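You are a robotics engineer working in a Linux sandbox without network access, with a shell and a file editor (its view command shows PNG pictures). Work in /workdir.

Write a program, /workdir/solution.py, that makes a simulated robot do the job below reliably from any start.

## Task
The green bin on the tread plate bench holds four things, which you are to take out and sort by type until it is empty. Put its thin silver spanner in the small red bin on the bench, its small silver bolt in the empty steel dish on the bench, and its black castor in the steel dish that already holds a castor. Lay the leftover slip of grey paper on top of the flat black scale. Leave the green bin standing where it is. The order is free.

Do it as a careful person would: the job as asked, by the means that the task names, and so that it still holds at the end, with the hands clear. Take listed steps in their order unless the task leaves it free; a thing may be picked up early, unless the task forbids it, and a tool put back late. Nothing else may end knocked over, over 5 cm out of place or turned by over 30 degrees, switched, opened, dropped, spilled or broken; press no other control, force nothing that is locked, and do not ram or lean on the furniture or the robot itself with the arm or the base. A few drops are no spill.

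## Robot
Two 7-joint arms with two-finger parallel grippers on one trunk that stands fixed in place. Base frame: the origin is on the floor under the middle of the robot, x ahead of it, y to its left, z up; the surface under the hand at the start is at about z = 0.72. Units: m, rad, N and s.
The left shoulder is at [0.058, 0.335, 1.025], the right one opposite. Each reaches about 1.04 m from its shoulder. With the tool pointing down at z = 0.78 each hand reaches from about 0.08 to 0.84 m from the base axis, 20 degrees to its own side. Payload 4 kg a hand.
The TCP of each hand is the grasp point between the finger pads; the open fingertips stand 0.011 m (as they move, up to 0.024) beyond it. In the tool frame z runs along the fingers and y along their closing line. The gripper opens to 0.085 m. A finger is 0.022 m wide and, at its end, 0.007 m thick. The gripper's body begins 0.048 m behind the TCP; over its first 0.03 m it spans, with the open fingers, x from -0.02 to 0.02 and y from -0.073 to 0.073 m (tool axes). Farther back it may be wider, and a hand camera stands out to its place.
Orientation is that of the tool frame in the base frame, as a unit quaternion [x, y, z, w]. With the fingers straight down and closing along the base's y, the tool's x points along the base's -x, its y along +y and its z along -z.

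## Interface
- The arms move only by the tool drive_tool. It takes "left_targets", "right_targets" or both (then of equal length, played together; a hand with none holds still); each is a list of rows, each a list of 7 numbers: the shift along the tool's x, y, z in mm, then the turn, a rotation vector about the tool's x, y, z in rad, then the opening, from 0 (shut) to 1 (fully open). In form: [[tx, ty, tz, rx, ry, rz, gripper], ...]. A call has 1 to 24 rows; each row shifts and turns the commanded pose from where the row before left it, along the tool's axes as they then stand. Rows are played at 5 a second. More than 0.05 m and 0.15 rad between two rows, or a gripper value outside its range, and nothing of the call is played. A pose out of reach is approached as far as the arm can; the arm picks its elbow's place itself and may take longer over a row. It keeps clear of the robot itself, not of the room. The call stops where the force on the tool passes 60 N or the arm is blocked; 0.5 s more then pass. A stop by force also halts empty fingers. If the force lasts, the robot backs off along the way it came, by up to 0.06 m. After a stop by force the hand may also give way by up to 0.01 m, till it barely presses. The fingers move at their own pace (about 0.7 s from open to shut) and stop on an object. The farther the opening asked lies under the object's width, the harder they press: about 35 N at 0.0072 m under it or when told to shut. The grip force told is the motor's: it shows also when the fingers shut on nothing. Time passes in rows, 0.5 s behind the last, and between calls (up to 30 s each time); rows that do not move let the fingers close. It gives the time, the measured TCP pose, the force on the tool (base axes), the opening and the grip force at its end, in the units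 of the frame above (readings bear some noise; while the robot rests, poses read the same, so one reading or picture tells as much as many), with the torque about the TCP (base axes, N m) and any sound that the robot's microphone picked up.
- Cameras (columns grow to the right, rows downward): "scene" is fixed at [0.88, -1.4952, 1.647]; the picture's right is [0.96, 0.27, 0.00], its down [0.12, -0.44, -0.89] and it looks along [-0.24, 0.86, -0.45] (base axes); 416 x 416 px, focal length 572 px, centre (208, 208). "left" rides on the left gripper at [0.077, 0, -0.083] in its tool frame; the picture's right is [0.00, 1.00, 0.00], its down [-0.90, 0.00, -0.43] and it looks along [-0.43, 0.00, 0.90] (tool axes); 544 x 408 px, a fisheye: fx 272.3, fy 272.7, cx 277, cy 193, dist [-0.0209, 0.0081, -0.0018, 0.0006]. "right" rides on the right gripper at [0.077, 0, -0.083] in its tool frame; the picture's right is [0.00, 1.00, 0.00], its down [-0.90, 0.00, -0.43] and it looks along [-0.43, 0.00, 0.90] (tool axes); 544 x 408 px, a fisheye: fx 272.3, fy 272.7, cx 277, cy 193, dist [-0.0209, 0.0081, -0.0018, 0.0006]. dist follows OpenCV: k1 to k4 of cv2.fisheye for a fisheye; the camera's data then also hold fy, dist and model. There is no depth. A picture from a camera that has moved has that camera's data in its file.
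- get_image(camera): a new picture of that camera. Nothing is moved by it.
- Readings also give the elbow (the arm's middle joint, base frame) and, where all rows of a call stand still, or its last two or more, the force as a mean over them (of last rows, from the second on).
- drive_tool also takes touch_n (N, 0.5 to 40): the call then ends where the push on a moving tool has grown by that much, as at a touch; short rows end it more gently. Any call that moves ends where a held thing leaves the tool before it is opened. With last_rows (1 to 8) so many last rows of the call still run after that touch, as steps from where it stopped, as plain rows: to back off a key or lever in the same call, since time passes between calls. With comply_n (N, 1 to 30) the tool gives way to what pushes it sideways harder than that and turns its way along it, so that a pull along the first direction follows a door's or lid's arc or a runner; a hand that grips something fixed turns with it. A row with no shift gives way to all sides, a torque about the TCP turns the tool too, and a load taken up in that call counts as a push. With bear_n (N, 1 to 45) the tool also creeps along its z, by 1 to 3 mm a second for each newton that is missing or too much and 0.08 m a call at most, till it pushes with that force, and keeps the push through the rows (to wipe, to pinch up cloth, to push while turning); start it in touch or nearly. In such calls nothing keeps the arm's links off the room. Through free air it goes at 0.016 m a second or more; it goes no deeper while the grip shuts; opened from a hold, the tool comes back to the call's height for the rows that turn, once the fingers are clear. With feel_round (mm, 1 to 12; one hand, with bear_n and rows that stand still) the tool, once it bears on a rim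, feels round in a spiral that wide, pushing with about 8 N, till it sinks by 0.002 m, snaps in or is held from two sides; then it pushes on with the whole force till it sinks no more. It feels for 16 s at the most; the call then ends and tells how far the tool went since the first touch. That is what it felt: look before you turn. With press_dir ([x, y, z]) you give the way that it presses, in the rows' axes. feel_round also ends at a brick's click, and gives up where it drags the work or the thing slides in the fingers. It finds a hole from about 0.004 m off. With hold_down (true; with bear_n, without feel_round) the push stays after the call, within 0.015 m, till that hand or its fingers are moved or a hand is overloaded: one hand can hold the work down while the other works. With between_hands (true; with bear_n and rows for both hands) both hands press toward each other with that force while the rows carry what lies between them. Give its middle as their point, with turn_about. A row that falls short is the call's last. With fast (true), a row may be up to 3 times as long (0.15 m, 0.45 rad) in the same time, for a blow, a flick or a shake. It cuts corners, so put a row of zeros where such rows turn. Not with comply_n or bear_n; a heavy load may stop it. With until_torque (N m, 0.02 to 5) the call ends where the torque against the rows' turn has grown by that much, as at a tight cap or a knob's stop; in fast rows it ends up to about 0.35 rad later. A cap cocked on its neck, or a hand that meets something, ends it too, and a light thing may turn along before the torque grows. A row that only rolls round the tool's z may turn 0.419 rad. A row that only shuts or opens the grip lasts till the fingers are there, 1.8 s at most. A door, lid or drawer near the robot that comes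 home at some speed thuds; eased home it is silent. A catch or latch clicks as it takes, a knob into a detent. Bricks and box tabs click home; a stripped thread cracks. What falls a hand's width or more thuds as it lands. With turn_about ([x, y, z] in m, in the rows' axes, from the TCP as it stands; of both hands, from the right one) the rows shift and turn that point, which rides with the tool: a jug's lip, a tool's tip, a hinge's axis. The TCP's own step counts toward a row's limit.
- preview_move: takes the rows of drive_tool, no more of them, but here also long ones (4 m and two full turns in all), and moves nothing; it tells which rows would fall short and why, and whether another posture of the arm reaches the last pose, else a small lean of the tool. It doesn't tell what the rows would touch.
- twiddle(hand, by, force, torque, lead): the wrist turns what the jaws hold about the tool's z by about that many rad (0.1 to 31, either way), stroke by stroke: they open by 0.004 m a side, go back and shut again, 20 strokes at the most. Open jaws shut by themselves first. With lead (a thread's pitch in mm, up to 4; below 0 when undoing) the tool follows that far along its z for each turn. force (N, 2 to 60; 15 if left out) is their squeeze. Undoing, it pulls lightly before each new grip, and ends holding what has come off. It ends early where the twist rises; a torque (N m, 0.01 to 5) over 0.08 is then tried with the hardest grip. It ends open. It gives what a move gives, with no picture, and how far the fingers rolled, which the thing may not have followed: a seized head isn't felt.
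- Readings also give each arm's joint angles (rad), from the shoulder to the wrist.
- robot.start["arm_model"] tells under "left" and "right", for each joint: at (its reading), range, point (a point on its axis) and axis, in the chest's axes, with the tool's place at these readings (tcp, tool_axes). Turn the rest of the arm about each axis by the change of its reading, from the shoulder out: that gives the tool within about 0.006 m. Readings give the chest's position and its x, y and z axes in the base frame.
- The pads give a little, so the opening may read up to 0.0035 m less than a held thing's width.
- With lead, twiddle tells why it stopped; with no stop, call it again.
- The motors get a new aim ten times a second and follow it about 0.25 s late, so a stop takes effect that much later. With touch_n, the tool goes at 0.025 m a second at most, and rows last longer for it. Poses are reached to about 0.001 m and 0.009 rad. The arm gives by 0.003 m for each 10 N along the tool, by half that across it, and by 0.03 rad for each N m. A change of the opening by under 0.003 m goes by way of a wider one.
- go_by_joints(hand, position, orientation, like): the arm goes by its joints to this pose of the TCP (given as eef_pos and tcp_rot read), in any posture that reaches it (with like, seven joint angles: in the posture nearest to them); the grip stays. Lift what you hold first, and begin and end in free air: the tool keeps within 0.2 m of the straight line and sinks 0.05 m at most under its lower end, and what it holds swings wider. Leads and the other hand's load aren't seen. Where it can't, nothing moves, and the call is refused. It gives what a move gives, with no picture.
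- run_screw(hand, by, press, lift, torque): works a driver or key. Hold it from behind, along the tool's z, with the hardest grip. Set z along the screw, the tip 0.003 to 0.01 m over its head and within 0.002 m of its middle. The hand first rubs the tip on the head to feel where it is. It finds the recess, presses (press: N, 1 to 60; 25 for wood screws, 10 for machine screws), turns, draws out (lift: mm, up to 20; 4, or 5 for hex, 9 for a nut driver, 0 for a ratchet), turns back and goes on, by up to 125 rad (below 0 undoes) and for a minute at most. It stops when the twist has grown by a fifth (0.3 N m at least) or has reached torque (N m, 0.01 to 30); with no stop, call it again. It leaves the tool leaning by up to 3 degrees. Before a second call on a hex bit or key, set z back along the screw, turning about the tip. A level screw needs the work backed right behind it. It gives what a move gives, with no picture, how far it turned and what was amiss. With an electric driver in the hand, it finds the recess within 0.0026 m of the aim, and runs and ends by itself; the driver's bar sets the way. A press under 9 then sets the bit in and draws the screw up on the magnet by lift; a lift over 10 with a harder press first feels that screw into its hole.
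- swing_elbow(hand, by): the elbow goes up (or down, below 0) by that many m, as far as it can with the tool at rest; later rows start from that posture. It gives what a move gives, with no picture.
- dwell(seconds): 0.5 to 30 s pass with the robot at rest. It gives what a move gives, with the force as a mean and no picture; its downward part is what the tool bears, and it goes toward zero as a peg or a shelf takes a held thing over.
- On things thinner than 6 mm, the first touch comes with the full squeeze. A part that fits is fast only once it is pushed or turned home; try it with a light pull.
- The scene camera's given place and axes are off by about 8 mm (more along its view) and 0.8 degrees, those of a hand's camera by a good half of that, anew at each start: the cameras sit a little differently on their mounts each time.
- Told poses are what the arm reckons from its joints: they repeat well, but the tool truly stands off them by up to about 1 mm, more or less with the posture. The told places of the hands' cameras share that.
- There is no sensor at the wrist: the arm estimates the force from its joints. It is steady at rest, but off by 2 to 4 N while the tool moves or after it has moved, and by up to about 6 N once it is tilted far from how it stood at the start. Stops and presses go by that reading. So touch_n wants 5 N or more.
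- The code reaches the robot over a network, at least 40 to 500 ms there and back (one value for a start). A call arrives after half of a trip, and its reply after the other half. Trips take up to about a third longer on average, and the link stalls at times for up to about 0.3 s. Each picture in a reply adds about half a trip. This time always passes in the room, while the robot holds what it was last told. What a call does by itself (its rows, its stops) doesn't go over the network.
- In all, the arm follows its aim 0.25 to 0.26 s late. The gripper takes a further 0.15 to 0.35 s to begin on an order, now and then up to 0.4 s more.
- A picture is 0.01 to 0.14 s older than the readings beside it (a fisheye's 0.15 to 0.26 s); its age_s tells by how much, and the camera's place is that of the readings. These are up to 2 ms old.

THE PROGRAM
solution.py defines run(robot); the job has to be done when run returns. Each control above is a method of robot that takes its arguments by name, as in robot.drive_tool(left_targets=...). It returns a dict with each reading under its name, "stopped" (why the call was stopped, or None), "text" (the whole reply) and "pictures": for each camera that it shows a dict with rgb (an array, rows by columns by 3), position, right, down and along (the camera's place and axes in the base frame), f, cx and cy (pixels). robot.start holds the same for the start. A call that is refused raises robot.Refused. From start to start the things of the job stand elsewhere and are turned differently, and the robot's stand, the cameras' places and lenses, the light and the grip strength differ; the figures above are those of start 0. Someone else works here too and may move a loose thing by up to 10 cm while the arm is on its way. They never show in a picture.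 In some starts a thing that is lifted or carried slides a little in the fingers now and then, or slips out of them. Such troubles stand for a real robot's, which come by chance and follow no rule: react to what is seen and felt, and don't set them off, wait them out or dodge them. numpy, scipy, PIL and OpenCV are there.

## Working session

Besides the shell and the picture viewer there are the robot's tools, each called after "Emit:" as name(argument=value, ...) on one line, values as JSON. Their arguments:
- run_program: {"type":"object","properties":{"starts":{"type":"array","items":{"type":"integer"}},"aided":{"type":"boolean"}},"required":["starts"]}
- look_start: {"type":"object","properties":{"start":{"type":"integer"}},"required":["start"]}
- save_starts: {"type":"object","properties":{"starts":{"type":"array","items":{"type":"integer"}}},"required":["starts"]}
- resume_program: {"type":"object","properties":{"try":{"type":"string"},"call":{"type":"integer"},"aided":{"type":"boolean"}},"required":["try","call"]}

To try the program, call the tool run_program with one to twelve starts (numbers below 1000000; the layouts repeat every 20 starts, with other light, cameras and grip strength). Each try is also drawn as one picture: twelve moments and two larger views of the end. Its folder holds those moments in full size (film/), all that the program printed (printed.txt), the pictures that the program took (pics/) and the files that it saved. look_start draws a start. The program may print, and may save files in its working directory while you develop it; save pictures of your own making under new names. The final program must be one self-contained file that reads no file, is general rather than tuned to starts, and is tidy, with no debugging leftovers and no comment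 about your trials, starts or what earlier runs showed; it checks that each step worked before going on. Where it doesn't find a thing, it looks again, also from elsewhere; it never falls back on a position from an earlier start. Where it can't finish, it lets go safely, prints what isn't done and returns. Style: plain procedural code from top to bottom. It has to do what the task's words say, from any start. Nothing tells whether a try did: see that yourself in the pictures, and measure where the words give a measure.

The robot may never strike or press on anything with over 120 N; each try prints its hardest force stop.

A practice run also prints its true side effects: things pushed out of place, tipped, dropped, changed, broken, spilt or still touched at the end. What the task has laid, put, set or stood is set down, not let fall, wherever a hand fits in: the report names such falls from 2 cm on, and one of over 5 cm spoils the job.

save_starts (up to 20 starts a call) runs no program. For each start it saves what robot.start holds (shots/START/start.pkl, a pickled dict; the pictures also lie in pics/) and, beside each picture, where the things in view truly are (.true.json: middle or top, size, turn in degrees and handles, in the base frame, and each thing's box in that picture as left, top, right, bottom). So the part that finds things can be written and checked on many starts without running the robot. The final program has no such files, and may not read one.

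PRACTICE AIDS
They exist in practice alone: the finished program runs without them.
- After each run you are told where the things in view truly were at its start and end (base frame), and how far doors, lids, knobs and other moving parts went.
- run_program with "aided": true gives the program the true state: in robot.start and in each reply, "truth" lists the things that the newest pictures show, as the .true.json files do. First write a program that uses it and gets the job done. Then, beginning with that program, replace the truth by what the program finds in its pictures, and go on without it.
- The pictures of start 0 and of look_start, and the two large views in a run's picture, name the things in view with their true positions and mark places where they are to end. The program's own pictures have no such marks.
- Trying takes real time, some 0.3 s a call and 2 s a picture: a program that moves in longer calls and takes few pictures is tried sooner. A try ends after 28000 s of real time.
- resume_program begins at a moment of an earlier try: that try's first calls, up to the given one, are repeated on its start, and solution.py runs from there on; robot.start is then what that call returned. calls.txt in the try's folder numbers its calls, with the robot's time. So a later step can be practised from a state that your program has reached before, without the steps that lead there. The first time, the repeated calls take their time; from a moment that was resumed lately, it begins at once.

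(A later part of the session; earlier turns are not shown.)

View /workdir/dev/s.png

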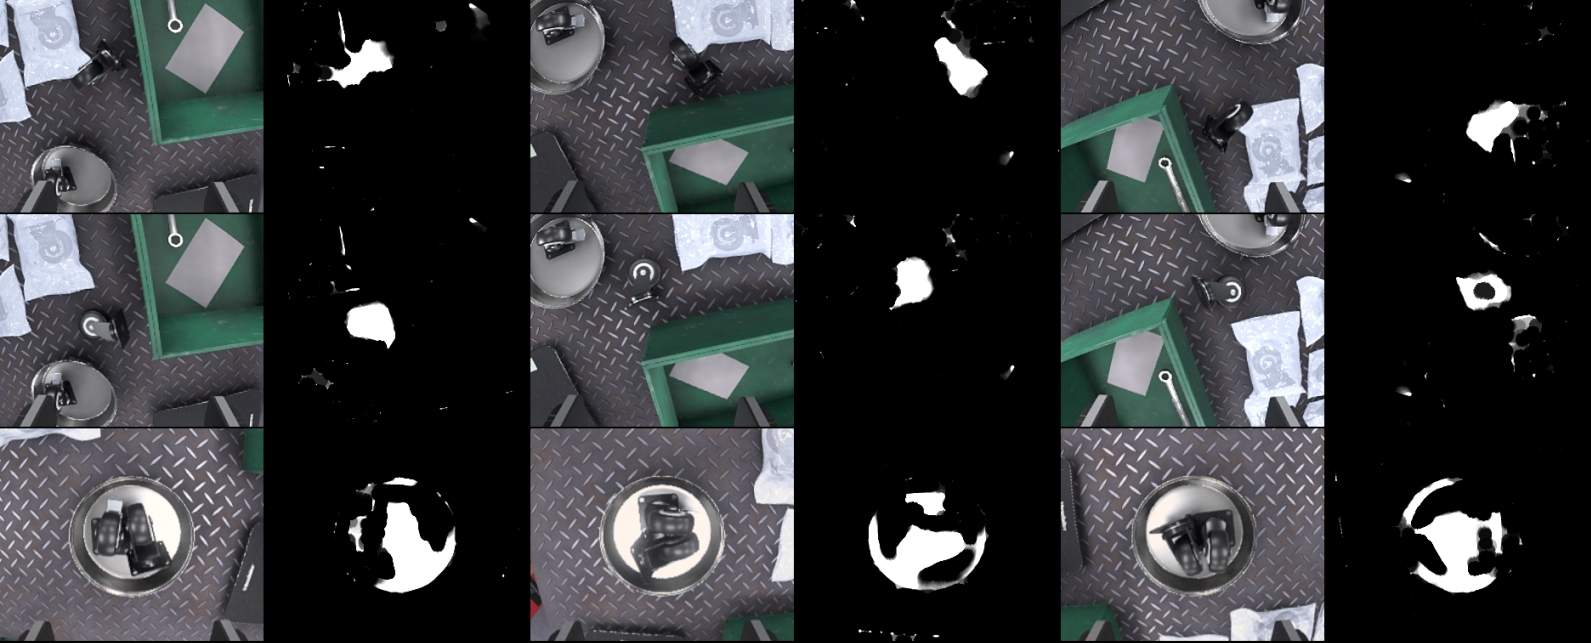

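```bash
cd /workdir && wc -l src/*.py && cat src/a_head.py src/b_shapes.py src/c_camera.py
```

```text
   43 src/a_head.py
  115 src/b_shapes.py
  142 src/c_camera.py
  227 src/d_match.py
  141 src/e_move.py
  165 src/f_find.py
  213 src/g_grasp.py
  137 src/h_job.py
   78 src/z_debug.py
 1261 total
"""Empty the green bin: castor to the other castor, paper to the scale, spanner to the red bin,
bolt to the empty dish.

The hand cameras are first calibrated on the tread plate. Everything is then found by fitting its
shape to pictures taken from several sides. Each thing is picked, carried, set down by touch and
looked for again where it belongs; what is missed, moved or dropped is found anew and retried.
Lengths are in metres and angles in radians, in the base frame unless said otherwise.
"""
from itertools import product

import cv2
import numpy as np
from scipy.optimize import least_squares, minimize
from scipy.spatial.transform import Rotation

BENCH = 0.72
WALL = 0.004
# Half width, half length, height, where the side walls begin to slope, height of the front.
BIN_SIZE = {"green bin": (0.1, 0.15, 0.14, -0.085, 0.063), "red bin": (0.065, 0.1, 0.1, -0.04, 0.045)}
DISH_RADIUS, DISH_HEIGHT, DISH_FLOOR, DISH_FLOOR_RADIUS = 0.075, 0.042, 0.014, 0.06
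SCALE_HEIGHT = 0.018
AXLE, WHEEL_TRAIL = 0.041, 0.014
CASTOR_OFFSET = 0.029  # from the middle of a dish that two castors share

TARGET = {"castor": "castor dish", "paper": "scale", "spanner": "red bin", "bolt": "empty dish"}
FIXTURES = ("green bin", *TARGET.values())
ATTEMPTS = 12
LEAST_QUALITY = 0.25  # of a fit that counts as a sighting
SURE_QUALITY = {"castor": 0.36, "paper": 0.45, "spanner": 0.45, "bolt": 0.45}

SIDE = {"left": 1, "right": -1}
SHOULDER = {hand: np.array([0.058, 0.335 * side, 1.025]) for hand, side in SIDE.items()}
ARM_REACH, HAND_LENGTH = 0.728, 0.3015  # shoulder to wrist, wrist to TCP
WRIST_RANGE = 2.5
WIDE_OPEN = 0.085
CLEAR_HEIGHT = BENCH + 0.2  # a TCP this high takes the empty hand over everything
UP = np.array([0.0, 0.0, 1.0])

STATE = {}  # the robot and its latest reading
MOUNT = {}  # for each hand, its camera's true shift and turn on the mount
OPENING = {}  # for each hand, the opening asked of it
HELD = {}  # for each hand that holds something, its grasp
WORLD = {}  # poses of the bins, the dishes, the scale and the other castor


# ---------------------------------------------------------------- shapes
# A shape is a list of convex parts, each given by its corner points. A pose is
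# (x, y, z, yaw, pitch, swivel), with z at the thing's underside.

def wrap(angle):
    return (angle + np.pi) % (2 * np.pi) - np.pi


def turn(vector):
    return Rotation.from_rotvec(vector).as_matrix()


def direction(angle):
    return np.array([np.cos(angle), np.sin(angle), 0.0])


def pose_axes(pose):
    cy, sy, cp, sp = np.cos(pose[3]), np.sin(pose[3]), np.cos(pose[4]), np.sin(pose[4])
    return np.array([[cy * cp, -sy, cy * sp], [sy * cp, cy, sy * sp], [-sp, 0, cp]])


def placed(points, pose):
    return pose[:3] + np.asarray(points) @ pose_axes(pose).T


def block(xs, ys, zs):
    return np.array([(x, y, z) for x in xs for y in ys for z in zs], float)


def ring(radius, z, x=0.0, y=0.0, count=16):
    return np.array([[x, y, z] + radius * direction(a) for a in np.arange(count) * 2 * np.pi / count])


def bin_shape(size):
    """The hull of a parts bin; its low front faces its own -y."""
    wide, long, high, shoulder, front = size
    return [np.vstack([block((-wide, wide), (-long, long), (0, front)),
                       block((-wide - WALL, wide + WALL), (shoulder, long), (high - 0.004, high))])]


PLATE = block((-0.025, 0.025), (-0.025, 0.025), (0, 0.004))
WHEEL = np.vstack([ring(radius, 0)[:, [0, 2, 1]] + [WHEEL_TRAIL, side, AXLE]
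                   for radius, side in ((0.0215, -0.0095), (0.0248, -0.004), (0.0248, 0.004), (0.0215, 0.0095))])
FORK = np.vstack([ring(0.018, 0.014, count=10), block((0.008, 0.02), (-0.012, 0.012), (AXLE,))])
SPANNER = [*(np.vstack([ring(radius, z, x) for z in (0.002, 0.007)]) for radius, x in ((0.0105, -0.075), (0.0135, 0.069))),
           np.vstack([block((-0.07,), (-0.005, 0.005), (0.003, 0.007)),
                      block((0.065,), (-0.0075, 0.0075), (0.003, 0.007))])]


def toppled(parts, roll, pitch, middle):
    """Parts rolled about x, then pitched about y, and laid on the ground with their middle over the origin."""
    parts = [(part - middle) @ Rotation.from_euler("xy", (roll, pitch), degrees=True).as_matrix().T for part in parts]
    return [part - UP * np.vstack(parts)[:, 2].min() for part in parts]


SHAPES = {
    "green bin": bin_shape(BIN_SIZE["green bin"]),
    "red bin": bin_shape(BIN_SIZE["red bin"]),
    "castor": [PLATE, FORK, WHEEL],
    "castor on its nose": toppled([PLATE, FORK, WHEEL], 0, 69, (0.008, 0, 0.03)),
    "castor on its heel": toppled([PLATE, FORK, WHEEL], 0, -109, (0.008, 0, 0.03)),
    "castor on its left": toppled([PLATE, FORK, WHEEL], -103, 0, (0.008, 0, 0.03)),
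    "castor on its right": toppled([PLATE, FORK, WHEEL], 103, 0, (0.008, 0, 0.03)),
    "spanner": SPANNER,
    "spanner on its edge": toppled(SPANNER, 90, 0, (0, 0, 0.0045)),
    "bolt": [block((-0.008, 0.008), (-0.003, 0.003), (0.003, 0.006))],
    "paper": [block((-0.06, 0.06), (-0.0375, 0.0375), (0.0005,))],
}


def parts_at(name, pose):
    """The parts of a thing at a pose; a castor's plate swivels under its fork."""
    swivelled = np.array([*pose[:3], pose[3] + pose[5], 0])
    return [placed(part, swivelled if part is PLATE else pose) for part in SHAPES[name]]


def outline(corners, step=0.002):
    """Points along a closed polygon, each with the direction of its edge."""
    points, angles = [], []
    for a, b in zip(corners, np.roll(corners, -1, 0)):
        count = max(1, round(np.linalg.norm(b - a) / step))
        points += [a + (b - a) * (k + 0.5) / count for k in range(count)]
        angles += [np.arctan2(b[1] - a[1], b[0] - a[0])] * count
    return np.column_stack([points, angles])


def rectangle(half_x, half_y, z, y=0.0):
    return block((-half_x, half_x), (y - half_y, y + half_y), (z,))[[0, 1, 3, 2]]


OUTLINES = {
    "dish": outline(ring(DISH_RADIUS - 0.001, DISH_HEIGHT, count=96), 0.005),
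    "scale": np.vstack([outline(rectangle(0.084, 0.108, SCALE_HEIGHT), 0.006),
                        outline(rectangle(0.0305, 0.0125, SCALE_HEIGHT, y=-0.0855), 0.0015)]),
}


def bin_walls(name):
    wide, long, high, shoulder, front = BIN_SIZE[name]
    edge = outline(rectangle(wide - WALL / 2, long - WALL / 2, 0), 0.005)[:, :2]
    tops = np.interp(edge[:, 1], (-long, shoulder), (front, high))
    return np.vstack([np.column_stack([edge, tops * share]) for share in np.linspace(0.05, 1, 16)])


DISH_WALL = np.vstack([ring(DISH_FLOOR_RADIUS + 0.002 + 0.011 * k, DISH_FLOOR + (DISH_HEIGHT - DISH_FLOOR) * k,
                            count=90) for k in np.linspace(0.2, 1, 5)])
SOLIDS = {
    "green bin": bin_walls("green bin"),
    "red bin": bin_walls("red bin"),
    "castor dish": DISH_WALL,
    "empty dish": DISH_WALL,
    "other castor": np.vstack([WHEEL, FORK, block((WHEEL_TRAIL,), (-0.015, 0.015), (AXLE,))]),
}


# ---------------------------------------------------------------- cameras

def fingertip(width):
    """How far the fingertips stand beyond the TCP at an opening; they move on an arc."""
    return np.sqrt(0.05715 ** 2 - (width / 2 - 0.005) ** 2) - 0.0321


def gripper_boxes(width):
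    """The hand as boxes in the tool frame: rows of low x, y, z and high x, y, z."""
    tip, inner = fingertip(width), width / 2
    knuckle = 0.0625 + 0.0105 * np.sqrt(width / WIDE_OPEN)
    wide = min(inner + 0.037, knuckle)
    return np.array([
        [-0.011, inner, tip - 0.040, 0.011, inner + 0.012, tip],
        [-0.011, -inner - 0.012, tip - 0.040, 0.011, -inner, tip],
        [-0.020, inner, tip - 0.065, 0.020, wide, tip - 0.040],
        [-0.020, -wide, tip - 0.065, 0.020, -inner, tip - 0.040],
        [-0.020, -knuckle, -0.095, 0.020, knuckle, tip - 0.065],
        [-0.038, -0.038, -0.150, 0.038, 0.038, -0.088],
        [-0.055, -0.020, -0.120, -0.037, 0.020, -0.075],
        [0.038, -0.022, -0.150, 0.100, 0.022, -0.078],
        [-0.050, -0.050, -0.300, 0.092, 0.050, -0.150]])


def camera_pose(view, mount=None):
    """Place and axes of a view's camera, corrected for how it sits on its mount."""
    mount = MOUNT[view["hand"]] if mount is None else mount
    axes = view["axes"]
    return view["position"] + axes @ mount[:3], axes @ Rotation.from_rotvec(mount[3:6]).as_matrix()


def project(view, points, mount=None):
    """Pixels (column, row) of points of the base frame."""
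    origin, axes = camera_pose(view, mount)
    local = (np.asarray(points) - origin) @ axes
    radius = np.hypot(local[..., 0], local[..., 1]) + 1e-9
    angle = np.arctan2(radius, local[..., 2])
    bent = angle * np.polyval([*view["dist"][::-1], 1], angle ** 2)
    return local[..., :2] * (bent / radius)[..., None] * view["focal"] + view["centre"]


def on_plane(view, pixels, z, mount=None):
    """The points at height z that these pixels show."""
    origin, axes = camera_pose(view, mount)
    flat = (np.asarray(pixels) - view["centre"]) / view["focal"]
    bent = np.hypot(flat[..., 0], flat[..., 1])[..., None] + 1e-9
    angle = bent
    for _ in range(4):
        angle = bent / np.polyval([*view["dist"][::-1], 1], angle ** 2)
    rays = np.concatenate([flat / bent * np.sin(angle), np.cos(angle)], -1) @ axes.T
    return origin + rays * (z - origin[2]) / rays[..., 2:]


def make_view(hand, picture, tcp, axes, width):
    """A picture with its camera data and a mask of the pixels that the hand leaves clear."""
    view = {"hand": hand, "rgb": np.float32(picture["rgb"]), "position": np.array(picture["position"]),
            "axes": np.array([picture["right"], picture["down"], picture["along"]]).T,
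            "focal": np.array([picture["f"], picture["fy"]]),
            "centre": np.array([picture["cx"], picture["cy"]]), "dist": picture["dist"]}
    rows, columns = np.indices(view["rgb"].shape[:2])
    clear = np.uint8(np.hypot(columns - view["centre"][0], rows - view["centre"][1]) < 280)
    for box in gripper_boxes(width)[:5]:
        corners = np.array(np.meshgrid(*box.reshape(2, 3).T)).reshape(3, -1).T
        cv2.fillConvexPoly(clear, cv2.convexHull(np.int32(project(view, tcp + corners @ axes.T))), 0)
    view["clear"] = np.float32(cv2.erode(clear, np.ones((15, 15), np.uint8)))
    return view


def grid(centre, half, cell):
    """A level square of map cells; rows run along x and columns along y."""
    steps = np.arange(-round(half / cell), round(half / cell) + 1) * cell
    return np.stack(np.meshgrid(centre[0] + steps, centre[1] + steps, indexing="ij"), -1)


def lift(xy, z):
    return np.concatenate([xy, np.broadcast_to(z, xy.shape[:-1])[..., None]], -1)


def sample(image, pixels):
    pixels = np.float32(pixels)
    return cv2.remap(image, pixels[..., 0], pixels[..., 1], cv2.INTER_LINEAR)


def blur(image, sigma):
    return cv2.GaussianBlur(image, (0, 0), sigma)


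def rectify(view, image, xy, z):
    """An image of a view as it lies on the level plane at z, and where that plane is in sight."""
    pixels = project(view, lift(xy, z))
    return sample(image, pixels), sample(view["clear"], pixels) > 0.99


def pixel_grid(view):
    return np.dstack(np.indices(view["clear"].shape)[::-1])


def tread_matches(views, xy, size, search):
    """Pairs of pixels of two views that show the same patch of the bench."""
    maps, matches = [], []
    for view in views:
        grey, seen = rectify(view, view["rgb"].mean(2), xy, BENCH)
        detail = blur(grey, 0.8) - blur(grey, 4)
        maps.append((detail / np.sqrt(blur(detail ** 2, 6) + 4), seen))
    cell, span = xy[1, 0, 0] - xy[0, 0, 0], size + search
    for i, j in zip(*np.triu_indices(len(views), 1)):
        spots, shifts = [], []
        for r in range(span, len(xy) - span, size):
            for c in range(span, len(xy) - span, size):
                patch = np.s_[r - size:r + size + 1, c - size:c + size + 1]
                window = np.s_[r - span:r + span + 1, c - span:c + span + 1]
                if not (maps[i][1][patch].all() and maps[j][1][window].all()):
                    continue
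                fit = cv2.matchTemplate(maps[j][0][window], maps[i][0][patch], cv2.TM_CCOEFF_NORMED)
                a, b = np.unravel_index(fit.argmax(), fit.shape)
                if fit[a, b] > 0.55 and 0 < a < 2 * search and 0 < b < 2 * search:
                    fine = [(t[2] - t[0]) / (4 * t[1] - 2 * t[0] - 2 * t[2])
                            for t in (fit[a - 1:a + 2, b], fit[a, b - 1:b + 2])]
                    spots.append(xy[r, c])
                    shifts.append((np.array([a, b]) - search + fine) * cell)
        if spots:
            matches.append((views[i], project(views[i], lift(np.array(spots), BENCH)),
                            views[j], project(views[j], lift(np.add(spots, shifts), BENCH))))
    return matches


def calibrate(hand, views, centre):
    """Find how a camera sits on its mount: its views of the bench have to agree."""
    xy = grid(centre, 0.24, 0.0015)

    def misfit(mount):
        gaps = [(on_plane(a, pa, BENCH, mount) - on_plane(b, pb, BENCH, mount))[:, :2].ravel()
                for a, pa, b, pb in matches]
        return np.concatenate([*gaps, mount[:3] * 0.08, mount[3:] * 0.05])

    for size, search, scale in ((24, 13, 0.002), (12, 4, 0.0006), (12, 2, 0.0003)):
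        matches = tread_matches(views, xy, size, search)
        fit = least_squares(misfit, MOUNT[hand], loss="cauchy", f_scale=scale, x_scale=0.005)
        MOUNT[hand] = fit.x
    return np.sum(np.abs(fit.fun) < 0.0006) > max(300, len(fit.fun) / 2)
```

```bash
cd /workdir && cat src/d_match.py src/e_move.py
```

```text
# ---------------------------------------------------------------- matching

def ramp(value, low, high):
    return np.float32(np.clip((value - low) / (high - low), 0, 1))


def green(view):
    r, g, b = cv2.split(blur(view["rgb"], 0.8))
    return ramp((g - r) / (g + r + 12), 0.05, 0.15) * ramp(b / (g + 6), 1.4, 1.15)


def red(view):
    r, g, b = cv2.split(blur(view["rgb"], 0.8))
    return ramp((r - g) / (r + g + 12), 0.12, 0.3) * ramp((g - b) / (r + 12), 0.3, 0.18)


def disc(size):
    return cv2.getStructuringElement(cv2.MORPH_ELLIPSE, (size, size))


def matt_grey(view):
    """The picture's grey without its small highlights."""
    return cv2.morphologyEx(blur(view["rgb"], 0.8).mean(2), cv2.MORPH_OPEN, disc(13))


def dark(view):
    return ramp(np.log(matt_grey(view) + 10), np.log(190), np.log(60))


def not_green(view):
    r, g, _ = cv2.split(blur(view["rgb"], 0.8))
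    return ramp((g - r) / (g + r + 12), 0.16, 0.07)


def dark_not_green(view):
    grey = matt_grey(view)
    floor = np.percentile(grey[green(view) > 0.5], 85) if np.any(green(view) > 0.5) else 90
    return cv2.morphologyEx(not_green(view), cv2.MORPH_CLOSE, disc(7)) * ramp(grey / floor, 1.4, 1.0)


def small_blobs(image):
    """An evidence image without its large blobs."""
    _, labels, stats, _ = cv2.connectedComponentsWithStats(np.uint8(image > 0.5))
    large = np.hypot(stats[:, cv2.CC_STAT_WIDTH], stats[:, cv2.CC_STAT_HEIGHT]) > 75
    large[0] = False
    return image * (cv2.dilate(np.uint8(large[labels]), disc(9)) == 0)


def change(before, after, shadow):
    """Where a view differs from an earlier one from the same place, whatever their exposures.

    What has only darkened to the share shadow of its former brightness does not count.
    """
    pixels = project(before, on_plane(after, pixel_grid(after), BENCH + 0.015))
    old, new = sample(blur(before["rgb"], 1), pixels), blur(after["rgb"], 1)
    seen = (sample(before["clear"], pixels) > 0.99) & (after["clear"] > 0)
    scaled = np.minimum(old * np.median(new[seen] / (old[seen] + 1), axis=0), 250)
    lowest, highest = shadow * cv2.erode(scaled, disc(3)), cv2.dilate(np.where(old > 240, 255, scaled), disc(3))
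    beyond = np.maximum(new - highest, lowest - new) / (np.minimum(scaled, new).clip(0, 110) + 40)
    return ramp(beyond.max(2), 0.08, 0.2) * seen


def draw(parts, origin, xy, z):
    """The silhouette of convex parts on a map at height z, as seen from origin."""
    mask = np.zeros(xy.shape[:2], np.uint8)
    for part in parts:
        flat = origin[:2] + (part[:, :2] - origin[:2]) * (z - origin[2]) / (part[:, 2:] - origin[2])
        cells = (flat - xy[0, 0])[:, ::-1] / (xy[1, 0, 0] - xy[0, 0, 0])
        cv2.fillConvexPoly(mask, cv2.convexHull(np.int32(np.round(cells * 16))), 255, cv2.LINE_8, 4)
    return np.float32(mask) / 255


def contrast(image, seen, sigma):
    """An image less its local mean, where it is seen."""
    seen = np.float32(seen)
    return (image - blur(image * seen, sigma) / (blur(seen, sigma) + 1e-6)) * seen


def contrast_maps(views, evidence, xy, z, sigma):
    """For each view: the camera's place, the contrast of its evidence, and where that counts."""
    maps = []
    for view, image in zip(views, evidence):
        flat, seen = rectify(view, image, xy, z)
        maps.append((camera_pose(view)[0], contrast(flat, seen, sigma / (xy[1, 0, 0] - xy[0, 0, 0])), seen))
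    return maps


def peaks(scores, xy, yaws, count, apart):
    """The best (x, y, yaw, score) in a stack of score maps, one map for each yaw."""
    best, found = scores.max(0), []
    for _ in range(count):
        r, c = np.unravel_index(best.argmax(), best.shape)
        found.append((*xy[r, c], yaws[scores[:, r, c].argmax()], best[r, c]))
        best[np.linalg.norm(xy - xy[r, c], axis=-1) < apart] = -np.inf
    return found


def climb(score, pose, steps):
    """Raise a score by changing those entries of a pose whose step is not zero."""
    free = np.flatnonzero(steps)
    basis = np.diag(steps)[free]
    simplex = np.vstack([np.zeros(len(free)), np.eye(len(free))])
    fit = minimize(lambda v: -score(pose + v @ basis), simplex[0], method="Nelder-Mead",
                   options={"initial_simplex": simplex, "xatol": 0.04, "fatol": np.inf})
    return pose + fit.x @ basis, -fit.fun


def shape_scale(name):
    """Radius of a shape, its middle height, and the map cell and blur that suit it."""
    corners = np.vstack(SHAPES[name])
    radius = np.linalg.norm(corners[:, :2], axis=1).max()
    cell = np.clip(radius / 90, 0.0005, 0.002)
    return radius, corners[:, 2].max() / 2, cell, max(0.004, 7 * cell)


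def search_shape(name, views, evidence, centre, half, level, count):
    """Rough poses at which a shape, standing at a level, fits the evidence best."""
    radius, middle, cell, sigma = shape_scale(name)
    xy, z = grid(centre, half, 2 * cell), level + middle
    total = sum(weight for _, weight, _ in contrast_maps(views, evidence, xy, z, 2 * sigma))
    yaws, stamp = np.radians(np.arange(0, 360, 10)), grid((0, 0), radius + 0.004, 2 * cell)
    scores = np.array([cv2.filter2D(total, -1, draw(parts_at(name, np.array([0, 0, 0, yaw, 0, 0])),
                                                    np.array([0, 0, 10.0]), stamp, 0),
                                    borderType=cv2.BORDER_CONSTANT) for yaw in yaws])
    return [np.array([x, y, level, yaw, 0, 0]) for x, y, yaw, _ in peaks(scores, xy, yaws, count, radius / 2)]


def search_spanner(views, evidence, centre, half):
    """Rough poses of the spanner, which may lean on things: the lines in space on which the views agree."""
    cell, layer, margin = 0.004, 0.008, 22
    xy, heights = grid(centre, half, cell), BENCH + np.arange(0.008, 0.16, layer)
    votes = np.dstack([sum(weight for _, weight, _ in contrast_maps(views, evidence, xy, z, 0.012)) for z in heights])
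    windows = np.lib.stride_tricks.sliding_window_view(np.pad(votes, margin), votes.shape)
    fits = []
    for yaw, pitch in product(np.radians(np.arange(0, 180, 6)), np.linspace(-0.9, 0.9, 13)):
        line = np.outer(np.linspace(-0.08, 0.08, 13), pose_axes([0, 0, 0, yaw, pitch])[:, 0])
        scores = sum(windows[tuple(step)] for step in np.int32(np.round(line / (cell, cell, layer))) + margin)
        r, c, k = np.unravel_index(scores.argmax(), scores.shape)
        fits.append((scores[r, c, k], np.array([*xy[r, c], heights[k] - 0.005, yaw, pitch, 0])))
    return [pose for _, pose in sorted(fits, key=lambda fit: -fit[0])[:2]]


def fit_shape(name, views, evidence, guesses, raised=False):
    """The pose near one of the guesses whose silhouettes fit best, and how well (0 to 1)."""
    radius, middle, cell, sigma = shape_scale(name)
    for coarse in (2.5, 1):
        xy, z = grid(guesses[0], radius + middle + 0.045, cell * coarse), guesses[0][2] + middle
        maps = contrast_maps(views, evidence, xy, z, sigma * coarse)

        def score(pose):
            parts = parts_at(name, pose)
            return sum(np.vdot(draw(parts, origin, xy, z), weight) for origin, weight, _ in maps)

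        step, swing = 4 * cell * coarse, 0.1 * coarse
        steps = [step, step, 2 * step * raised, swing, swing * (raised and "spanner" in name),
                 swing * (name == "castor")]
        pose, best = max((climb(score, guess, steps) for guess in guesses), key=lambda fit: fit[1])
        guesses = [pose]
    masks = [draw(parts_at(name, pose), origin, xy, z) for origin, _, _ in maps]
    ideal = sum(np.vdot(mask, contrast(mask, seen, sigma / cell)) for mask, (_, _, seen) in zip(masks, maps))
    whole = np.vdot(masks[0], masks[0] - blur(masks[0], sigma / cell))
    return pose, best / max(ideal, 0.4 * whole, 1)


def turned(pose, count):
    """A pose, turned to so many directions."""
    angles = np.arange(count) * 2 * np.pi / count
    return [np.array([*pose[:3], pose[3] + angle, pose[4] * np.cos(angle), pose[5]]) for angle in angles]


def edge_field(views, xy, z):
    """Edge directions on a level plane (as doubled angles), averaged over the views."""
    total, count = 0, 0
    for view in views:
        rgb, seen = rectify(view, np.log(blur(view["rgb"], 0.7) + 20), xy, z)
        slope = cv2.Sobel(rgb, -1, 0, 1) / 8 + 1j * cv2.Sobel(rgb, -1, 1, 0) / 8
        field = -(slope ** 2).sum(2) / ((np.abs(slope) ** 2).sum(2) + 0.003)
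        total = total + np.float32(np.dstack([field.real, field.imag]) * seen[..., None])
        count = count + np.float32(seen)
    return total / np.maximum(count, min(1.5, len(views)))[..., None]


def find_outlines(name, views, centre, half, count):
    """The poses (with their quality) at which the edges in the views follow an outline best."""
    line, cell, turning = OUTLINES[name], 0.0015, name == "scale"
    xy = grid(centre, half + 0.12, cell)
    field = edge_field(views, xy, BENCH + line[0, 2])
    rough, fine = blur(field, 2), blur(field, 1.2)

    def edges(pose):
        angles = 2 * (line[:, 3] + pose[3])
        return placed(line[:, :3], pose)[:, :2], np.column_stack([np.cos(angles), np.sin(angles)])

    def score(pose):
        points, along = edges(pose)
        return np.mean(np.sum(sample(fine, (points - xy[0, 0])[None, :, ::-1] / cell)[0] * along, 1))

    yaws, scores = np.radians(np.arange(0, 360, 4 if turning else 360)), []
    reach = round(np.linalg.norm(line[:, :2], axis=1).max() / cell / 2) + 1
    for yaw in yaws:
        points, along = edges(np.array([0, 0, 0, yaw, 0, 0]))
        stamp = np.zeros((2 * reach + 1, 2 * reach + 1, 2), np.float32)
        np.add.at(stamp, tuple(np.int32(np.round(points / cell / 2) + reach).T), along)
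        scores.append(sum(cv2.filter2D(rough[::2, ::2, k], -1, stamp[..., k], borderType=cv2.BORDER_CONSTANT)
                          for k in (0, 1)))
    scores = np.where(np.abs(xy[::2, ::2] - centre[:2]).max(-1) <= half, scores, -np.inf)
    return [climb(score, np.array([x, y, BENCH, yaw, 0, 0]), [cell, cell, 0, 0.02 * turning, 0, 0])
            for x, y, yaw, _ in peaks(scores, xy[::2, ::2], yaws, count, 0.05)]


def brightness(views, points):
    """The median grey of some points over the views that see them."""
    greys = []
    for view in views:
        grey, seen = rectify(view, view["rgb"].mean(2), points[None, :, :2], points[0, 2])
        greys += list(grey[seen])
    return np.median(greys) if greys else np.nan


def display_glow(views, pose):
    """How many times brighter a scale's display is than the top around it."""
    display = block(np.linspace(-0.026, 0.026, 9), (-0.093, -0.078), (SCALE_HEIGHT,))
    around = outline(rectangle(0.037, 0.018, SCALE_HEIGHT, y=-0.0855), 0.005)[:, :3]
    sides = [brightness(views, placed(side, pose)) for side in np.array_split(around, 6)]
    return brightness(views, placed(display, pose)) / np.sort(sides)[-2]


# ---------------------------------------------------------------- moving
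# A step that goes wrong raises RuntimeError; the attempt is then wound up and begun anew.

def tool_pose(hand):
    reading = STATE["reading"]
    return np.array(reading[hand + "_eef_pos"]), Rotation.from_quat(reading[hand + "_tcp_rot"]).as_matrix()


def finger_gap(hand):
    return STATE["reading"][hand + "_finger_gap"]


def tool_axes(yaw, lean=(0, 0, 0)):
    """The fingers point down and close across the direction yaw; the whole is then leaned."""
    return turn(lean) @ turn(UP * yaw) @ np.diag([-1.0, 1.0, -1.0])


def yaw_and_lean(axes):
    pivot = np.cross(-UP, axes[:, 2])
    size = np.linalg.norm(pivot)
    lean = pivot / max(size, 1e-9) * np.arctan2(size, -axes[2, 2])
    closing = turn(-lean) @ axes[:, 1]
    return np.arctan2(-closing[0], closing[1]), lean


def bearing(hand, point):
    return np.arctan2(point[1] - SHOULDER[hand][1], point[0] - SHOULDER[hand][0])


def wrist_roll(hand, position, axes):
    """How far the last joint stands from the middle of its range in a pose."""
    return wrap(yaw_and_lean(axes)[0] - bearing(hand, position) - np.pi)


def in_reach(hand, position, axes):
    return np.linalg.norm(position - HAND_LENGTH * axes[:, 2] - SHOULDER[hand]) <= ARM_REACH


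def reaching(hand, position, axes):
    """The axes, leaned outward as far as the arm needs to get to a position."""
    pivot = direction(bearing(hand, position) - np.pi / 2)
    for angle in np.arange(0, 0.7, 0.01):
        if in_reach(hand, position, turn(pivot * angle) @ axes):
            return turn(pivot * angle) @ axes
    raise RuntimeError("a place is out of reach")


def row(hand, shift=(0, 0, 0), rotation=(0, 0, 0)):
    return [*(1000 * float(v) for v in shift), *map(float, rotation), float(OPENING[hand] / WIDE_OPEN)]


def rows_to(hand, position, axes, step):
    """Rows along a straight line; the wrist rolls the way round that keeps it in its range."""
    start, now = tool_pose(hand)
    yaw, lean = yaw_and_lean(now)
    by_joint = bearing(hand, start) + np.pi - SIDE[hand] * STATE["reading"][hand + "_joint angles"][6]
    first = np.array([by_joint + wrap(yaw - by_joint), *lean])
    last = np.array([bearing(hand, position) + np.pi + wrist_roll(hand, position, axes), *yaw_and_lean(axes)[1]])
    count = int(max(np.linalg.norm(position - start) / step, np.linalg.norm(last - first) / 0.12)) + 1
    rows = []
    for angles in np.linspace(first, last, count + 1)[1:]:
        then = tool_axes(angles[0], angles[1:])
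        rows.append(row(hand, now.T @ (position - start) / count, Rotation.from_matrix(now.T @ then).as_rotvec()))
        now = then
    return rows


def drive(hand, rows, **options):
    """Play rows; returns why they were stopped, or an empty text."""
    for first in range(0, len(rows), 24):
        STATE["reading"] = STATE["robot"].drive_tool(**{hand + "_targets": rows[first:first + 24]}, **options)
        if hand in HELD and finger_gap(hand) < HELD[hand]["empty"]:
            del HELD[hand]
            raise RuntimeError("it slipped out of the fingers")
        if STATE["reading"]["stopped"]:
            return STATE["reading"]["stopped"]
    return ""


def move(hand, position, axes, step=0.04, touch=None):
    """Move straight to a pose, or with touch (N) till something is met; returns what is left to go."""
    position = np.asarray(position, float)
    axes = reaching(hand, position, axes)
    for _ in range(2):
        rows = rows_to(hand, position, axes, step)
        stopped = drive(hand, rows, touch_n=touch) if touch else drive(hand, rows + [row(hand)])
        if "left the tool" not in stopped:
            break
    left = np.linalg.norm(position - tool_pose(hand)[0])
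    if left > 0.01 and not touch:
        raise RuntimeError("the hand did not get where it was sent")
    return left


def rise(hand, height=CLEAR_HEIGHT, step=0.04):
    position, axes = tool_pose(hand)
    if position[2] < height - 0.003:
        move(hand, (*position[:2], height), axes, step)


def travel(hand, position, axes, step=0.04):
    """Go to a pose above the things, rising clear of them first."""
    rise(hand, min(position[2], CLEAR_HEIGHT), step)
    move(hand, position, axes, step)


def set_opening(hand, width, rows=1, **options):
    steps = []
    for OPENING[hand] in np.linspace(OPENING[hand], width, rows + 1)[1:]:
        steps.append(row(hand))
    drive(hand, steps, **options)


def park(hand):
    """Take an empty hand to its own side, high up and with the arm in its ordinary posture."""
    rise(hand, BENCH + 0.28)
    position, axes = np.array([0.42, 0.44 * SIDE[hand], BENCH + 0.32]), tool_axes(np.pi)
    try:
        STATE["reading"] = STATE["robot"].go_by_joints(
            hand=hand, position=position.tolist(), orientation=Rotation.from_matrix(axes).as_quat().tolist(),
            like=[0, 0.3, -0.3, 1.5, 0, 1.4, 0])
    except STATE["robot"].Refused:
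        move(hand, position, axes)


def look(hand):
    picture = STATE["robot"].get_image(camera=hand)["pictures"][hand]
    return make_view(hand, picture, *tool_pose(hand), finger_gap(hand))


def look_around(hand, spot, z):
    """Three views from above a spot; the camera circles it as the wrist rolls."""
    rise(hand)
    OPENING[hand] = WIDE_OPEN
    position, views = np.array([spot[0], spot[1], z]), []
    for roll in (-1.5, 0, 1.5):
        travel(hand, position, tool_axes(bearing(hand, position) + np.pi + roll))
        views.append(look(hand))
    return views
```

```bash
cd /workdir && cat src/f_find.py
```

```text
# ---------------------------------------------------------------- finding

def holds(name, point, margin=0.0):
    """Whether a point lies over a bin, a dish or the scale, by a margin."""
    x, y, _ = np.abs((point[:3] - WORLD[name][:3]) @ pose_axes(WORLD[name]))
    if "dish" in name:
        return np.hypot(x, y) < DISH_RADIUS - margin
    wide, long = BIN_SIZE[name][:2] if name in BIN_SIZE else (0.084, 0.108)
    return x < wide - margin and y < long - margin


def floor_of(name):
    return BENCH + (WALL if "bin" in name else DISH_FLOOR if "dish" in name else SCALE_HEIGHT)


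def level_at(point):
    """The height of whatever a thing at this point would lie on."""
    return max([floor_of(name) for name in FIXTURES if name in WORLD and holds(name, point)], default=BENCH)


def has_castor(views, dish):
    """Whether the middle of a dish is much darker than the rest of its floor."""
    middle = brightness(views, placed(ring(0.012, DISH_FLOOR + 0.01), dish))
    return middle < 0.6 * brightness(views, placed(ring(0.05, DISH_FLOOR), dish))


def find_fixture(name, views, centre, half):
    """Poses near a centre at which the views show a bin, a dish or the scale, each with a quality.

    A quality of 1 or more leaves no doubt; the best comes first.
    """
    if name in BIN_SIZE:
        evidence = [(green if name == "green bin" else red)(view) for view in views]
        guesses = search_shape(name, views, evidence, centre, half + 0.15, BENCH, 2)
        guesses += [WORLD[name]] if name in WORLD else []
        fits, least, sure = [fit_shape(name, views, evidence, turned(guess, 2)) for guess in guesses], 0.62, 0.7
    elif name == "scale":
        fits = [fit for fit in find_outlines(name, views, centre, half, 3) if display_glow(views, fit[0]) > 1.2]
        least, sure = 0.3, 0.44
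    else:
        fits, least, sure = find_outlines("dish", views, centre, half, 2), 0.4, 0.5
    return sorted([(pose, quality / sure) for pose, quality in fits if quality > least], key=lambda fit: -fit[1])


def refind(name, views):
    """Bring a fixture's pose up to date; returns whether the views showed it."""
    fits = find_fixture(name, views, WORLD[name], 0.11)
    if fits:
        if name == "castor dish" and "other castor" in WORLD:
            WORLD["other castor"][:2] += fits[0][0][:2] - WORLD[name][:2]
        WORLD[name] = fits[0][0]
    return bool(fits)


def survey():
    """Calibrate both cameras and find the fixtures, looking from more places while one is in doubt."""
    qualities, calibrated = dict.fromkeys(FIXTURES, 0), dict.fromkeys(SIDE, False)
    for x, y in ((0.55, 0.3), (0.66, 0.15), (0.48, 0.48), (0.68, 0.42), (0.45, 0.08)):
        for hand, side in SIDE.items():
            spot = np.array([x, y * side])
            views = look_around(hand, spot, BENCH + 0.28)
            if not calibrated[hand]:
                views += look_around(hand, spot + (0.05, 0), BENCH + 0.22)
                calibrated[hand] = calibrate(hand, views, spot)
            park(hand)
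            for name in FIXTURES:
                for pose, quality in find_fixture(name, views, spot, 0.32):
                    wrong_dish = "dish" in name and has_castor(views, pose) != (name == "castor dish")
                    if quality > qualities[name] and not wrong_dish:
                        WORLD[name], qualities[name] = pose, quality
        if min(qualities.values()) >= 1 and all(calibrated.values()):
            return


def silhouette(view, name):
    """The pixels of a view that show a bin."""
    z, xy = BENCH + BIN_SIZE[name][2], grid(WORLD[name], 0.5, 0.002)
    mask = draw(parts_at(name, WORLD[name]), camera_pose(view)[0], xy, z)
    return np.float32(sample(mask, (on_plane(view, pixel_grid(view), z)[..., 1::-1] - xy[0, 0, ::-1]) / 0.002) > 0.5)


def within_green_bin(view):
    return {**view, "clear": view["clear"] * cv2.erode(silhouette(view, "green bin"), disc(7))}


def fit_thing(shape, views, evidence, guess):
    """Fit a loose thing; unless it is plainly raised or tilted, it lies on what is under it."""
    pose, quality = fit_shape(shape, views, evidence, turned(guess, 8 if "castor" in shape else 2), raised=True)
    level = level_at(pose)
    flat = fit_shape(shape, views, evidence, [np.array([*pose[:2], level, pose[3], 0, pose[5]])])
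    return (pose, quality) if pose[2] > level + 0.005 and quality > 1.15 * flat[1] else flat


def locate(name, views, evidence, centre, half, level):
    """Where and in which posture the evidence shows a loose thing best: its quality, shape and pose."""
    if name == "bolt":
        evidence = [small_blobs(image) for image in evidence]
    lines = search_spanner(views, evidence, centre, half) if name == "spanner" else None
    best = (-1.0, None, None)
    for shape in [shape for shape in SHAPES if shape.startswith(name)]:
        for guess in lines or search_shape(shape, views, evidence, centre, half, level, 2 if shape == name else 1):
            pose, quality = fit_thing(shape, views, evidence, guess)
            best = max(best, (quality, shape, pose), key=lambda fit: fit[0])
        if shape == name and best[0] > 0.55:
            break
    return best


def bin_evidence(name, view):
    return dark_not_green(view) if "castor" in name else not_green(view)


def find_in_bin(hand, name, z):
    views = look_around(hand, WORLD["green bin"], z)
    refind("green bin", views)
    views = [within_green_bin(view) for view in views]
    evidence = [bin_evidence(name, view) for view in views]
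    return locate(name, views, evidence, WORLD["green bin"], 0.2, floor_of("green bin"))


def novelty(name, before, after):
    """What has come into a view since an earlier one, leaving out the bins and what they uncover."""
    shadow, gaps = (0.8, 15) if name == "castor" else (1, 5)
    image = cv2.morphologyEx(change(before, after, shadow), cv2.MORPH_CLOSE, disc(gaps))
    image *= not_green(after) * (1 - red(after))
    if "red bin" in WORLD:
        image *= 1 - cv2.dilate(red(before), disc(5)) * (1 - cv2.erode(silhouette(after, "red bin"), disc(5)))
    return image


def find_by_change(hand, name, spot, z, before):
    """Look again from above a spot and find a thing that was not in the earlier views."""
    after = look_around(hand, spot, z)
    for fixture in FIXTURES[1:]:
        if fixture in WORLD and np.linalg.norm(WORLD[fixture][:2] - spot) < 0.12:
            refind(fixture, after)
    evidence = [novelty(name, old, new) for old, new in zip(before, after)]
    return locate(name, after, evidence, spot, 0.15 if name == "bolt" else 0.26, BENCH + 0.01)


def find_thing(hand, name, references, attempt):
    """Look for a thing in the green bin and where references were taken, nearest to the hand first.

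    Returns the shape and pose that fit best, or None.
    """
    here, best = tool_pose(hand)[0][:2], (LEAST_QUALITY, None, None)
    places = [(WORLD["green bin"][:2], BENCH + 0.21, None), *references]
    places.sort(key=lambda place: np.linalg.norm(place[0] - here))
    for spot, z, before in places + [(None, BENCH + (0.17, 0.27)[attempt % 2], None)]:
        found = find_by_change(hand, name, spot, z, before) if before else find_in_bin(hand, name, z)
        best = max(best, found, key=lambda fit: fit[0])
        if best[0] > SURE_QUALITY[name]:
            break
    return best[1:] if best[1] else None


def find_other_castor(views):
    evidence = [dark(view) for view in views]
    guess = search_shape("castor", views, evidence, WORLD["castor dish"], 0.07, floor_of("castor dish"), 1)[0]
    pose, quality = fit_shape("castor", views, evidence, turned(guess, 8))
    if quality < 0.25:
        raise RuntimeError("the other castor is not seen clearly")
    return pose
```

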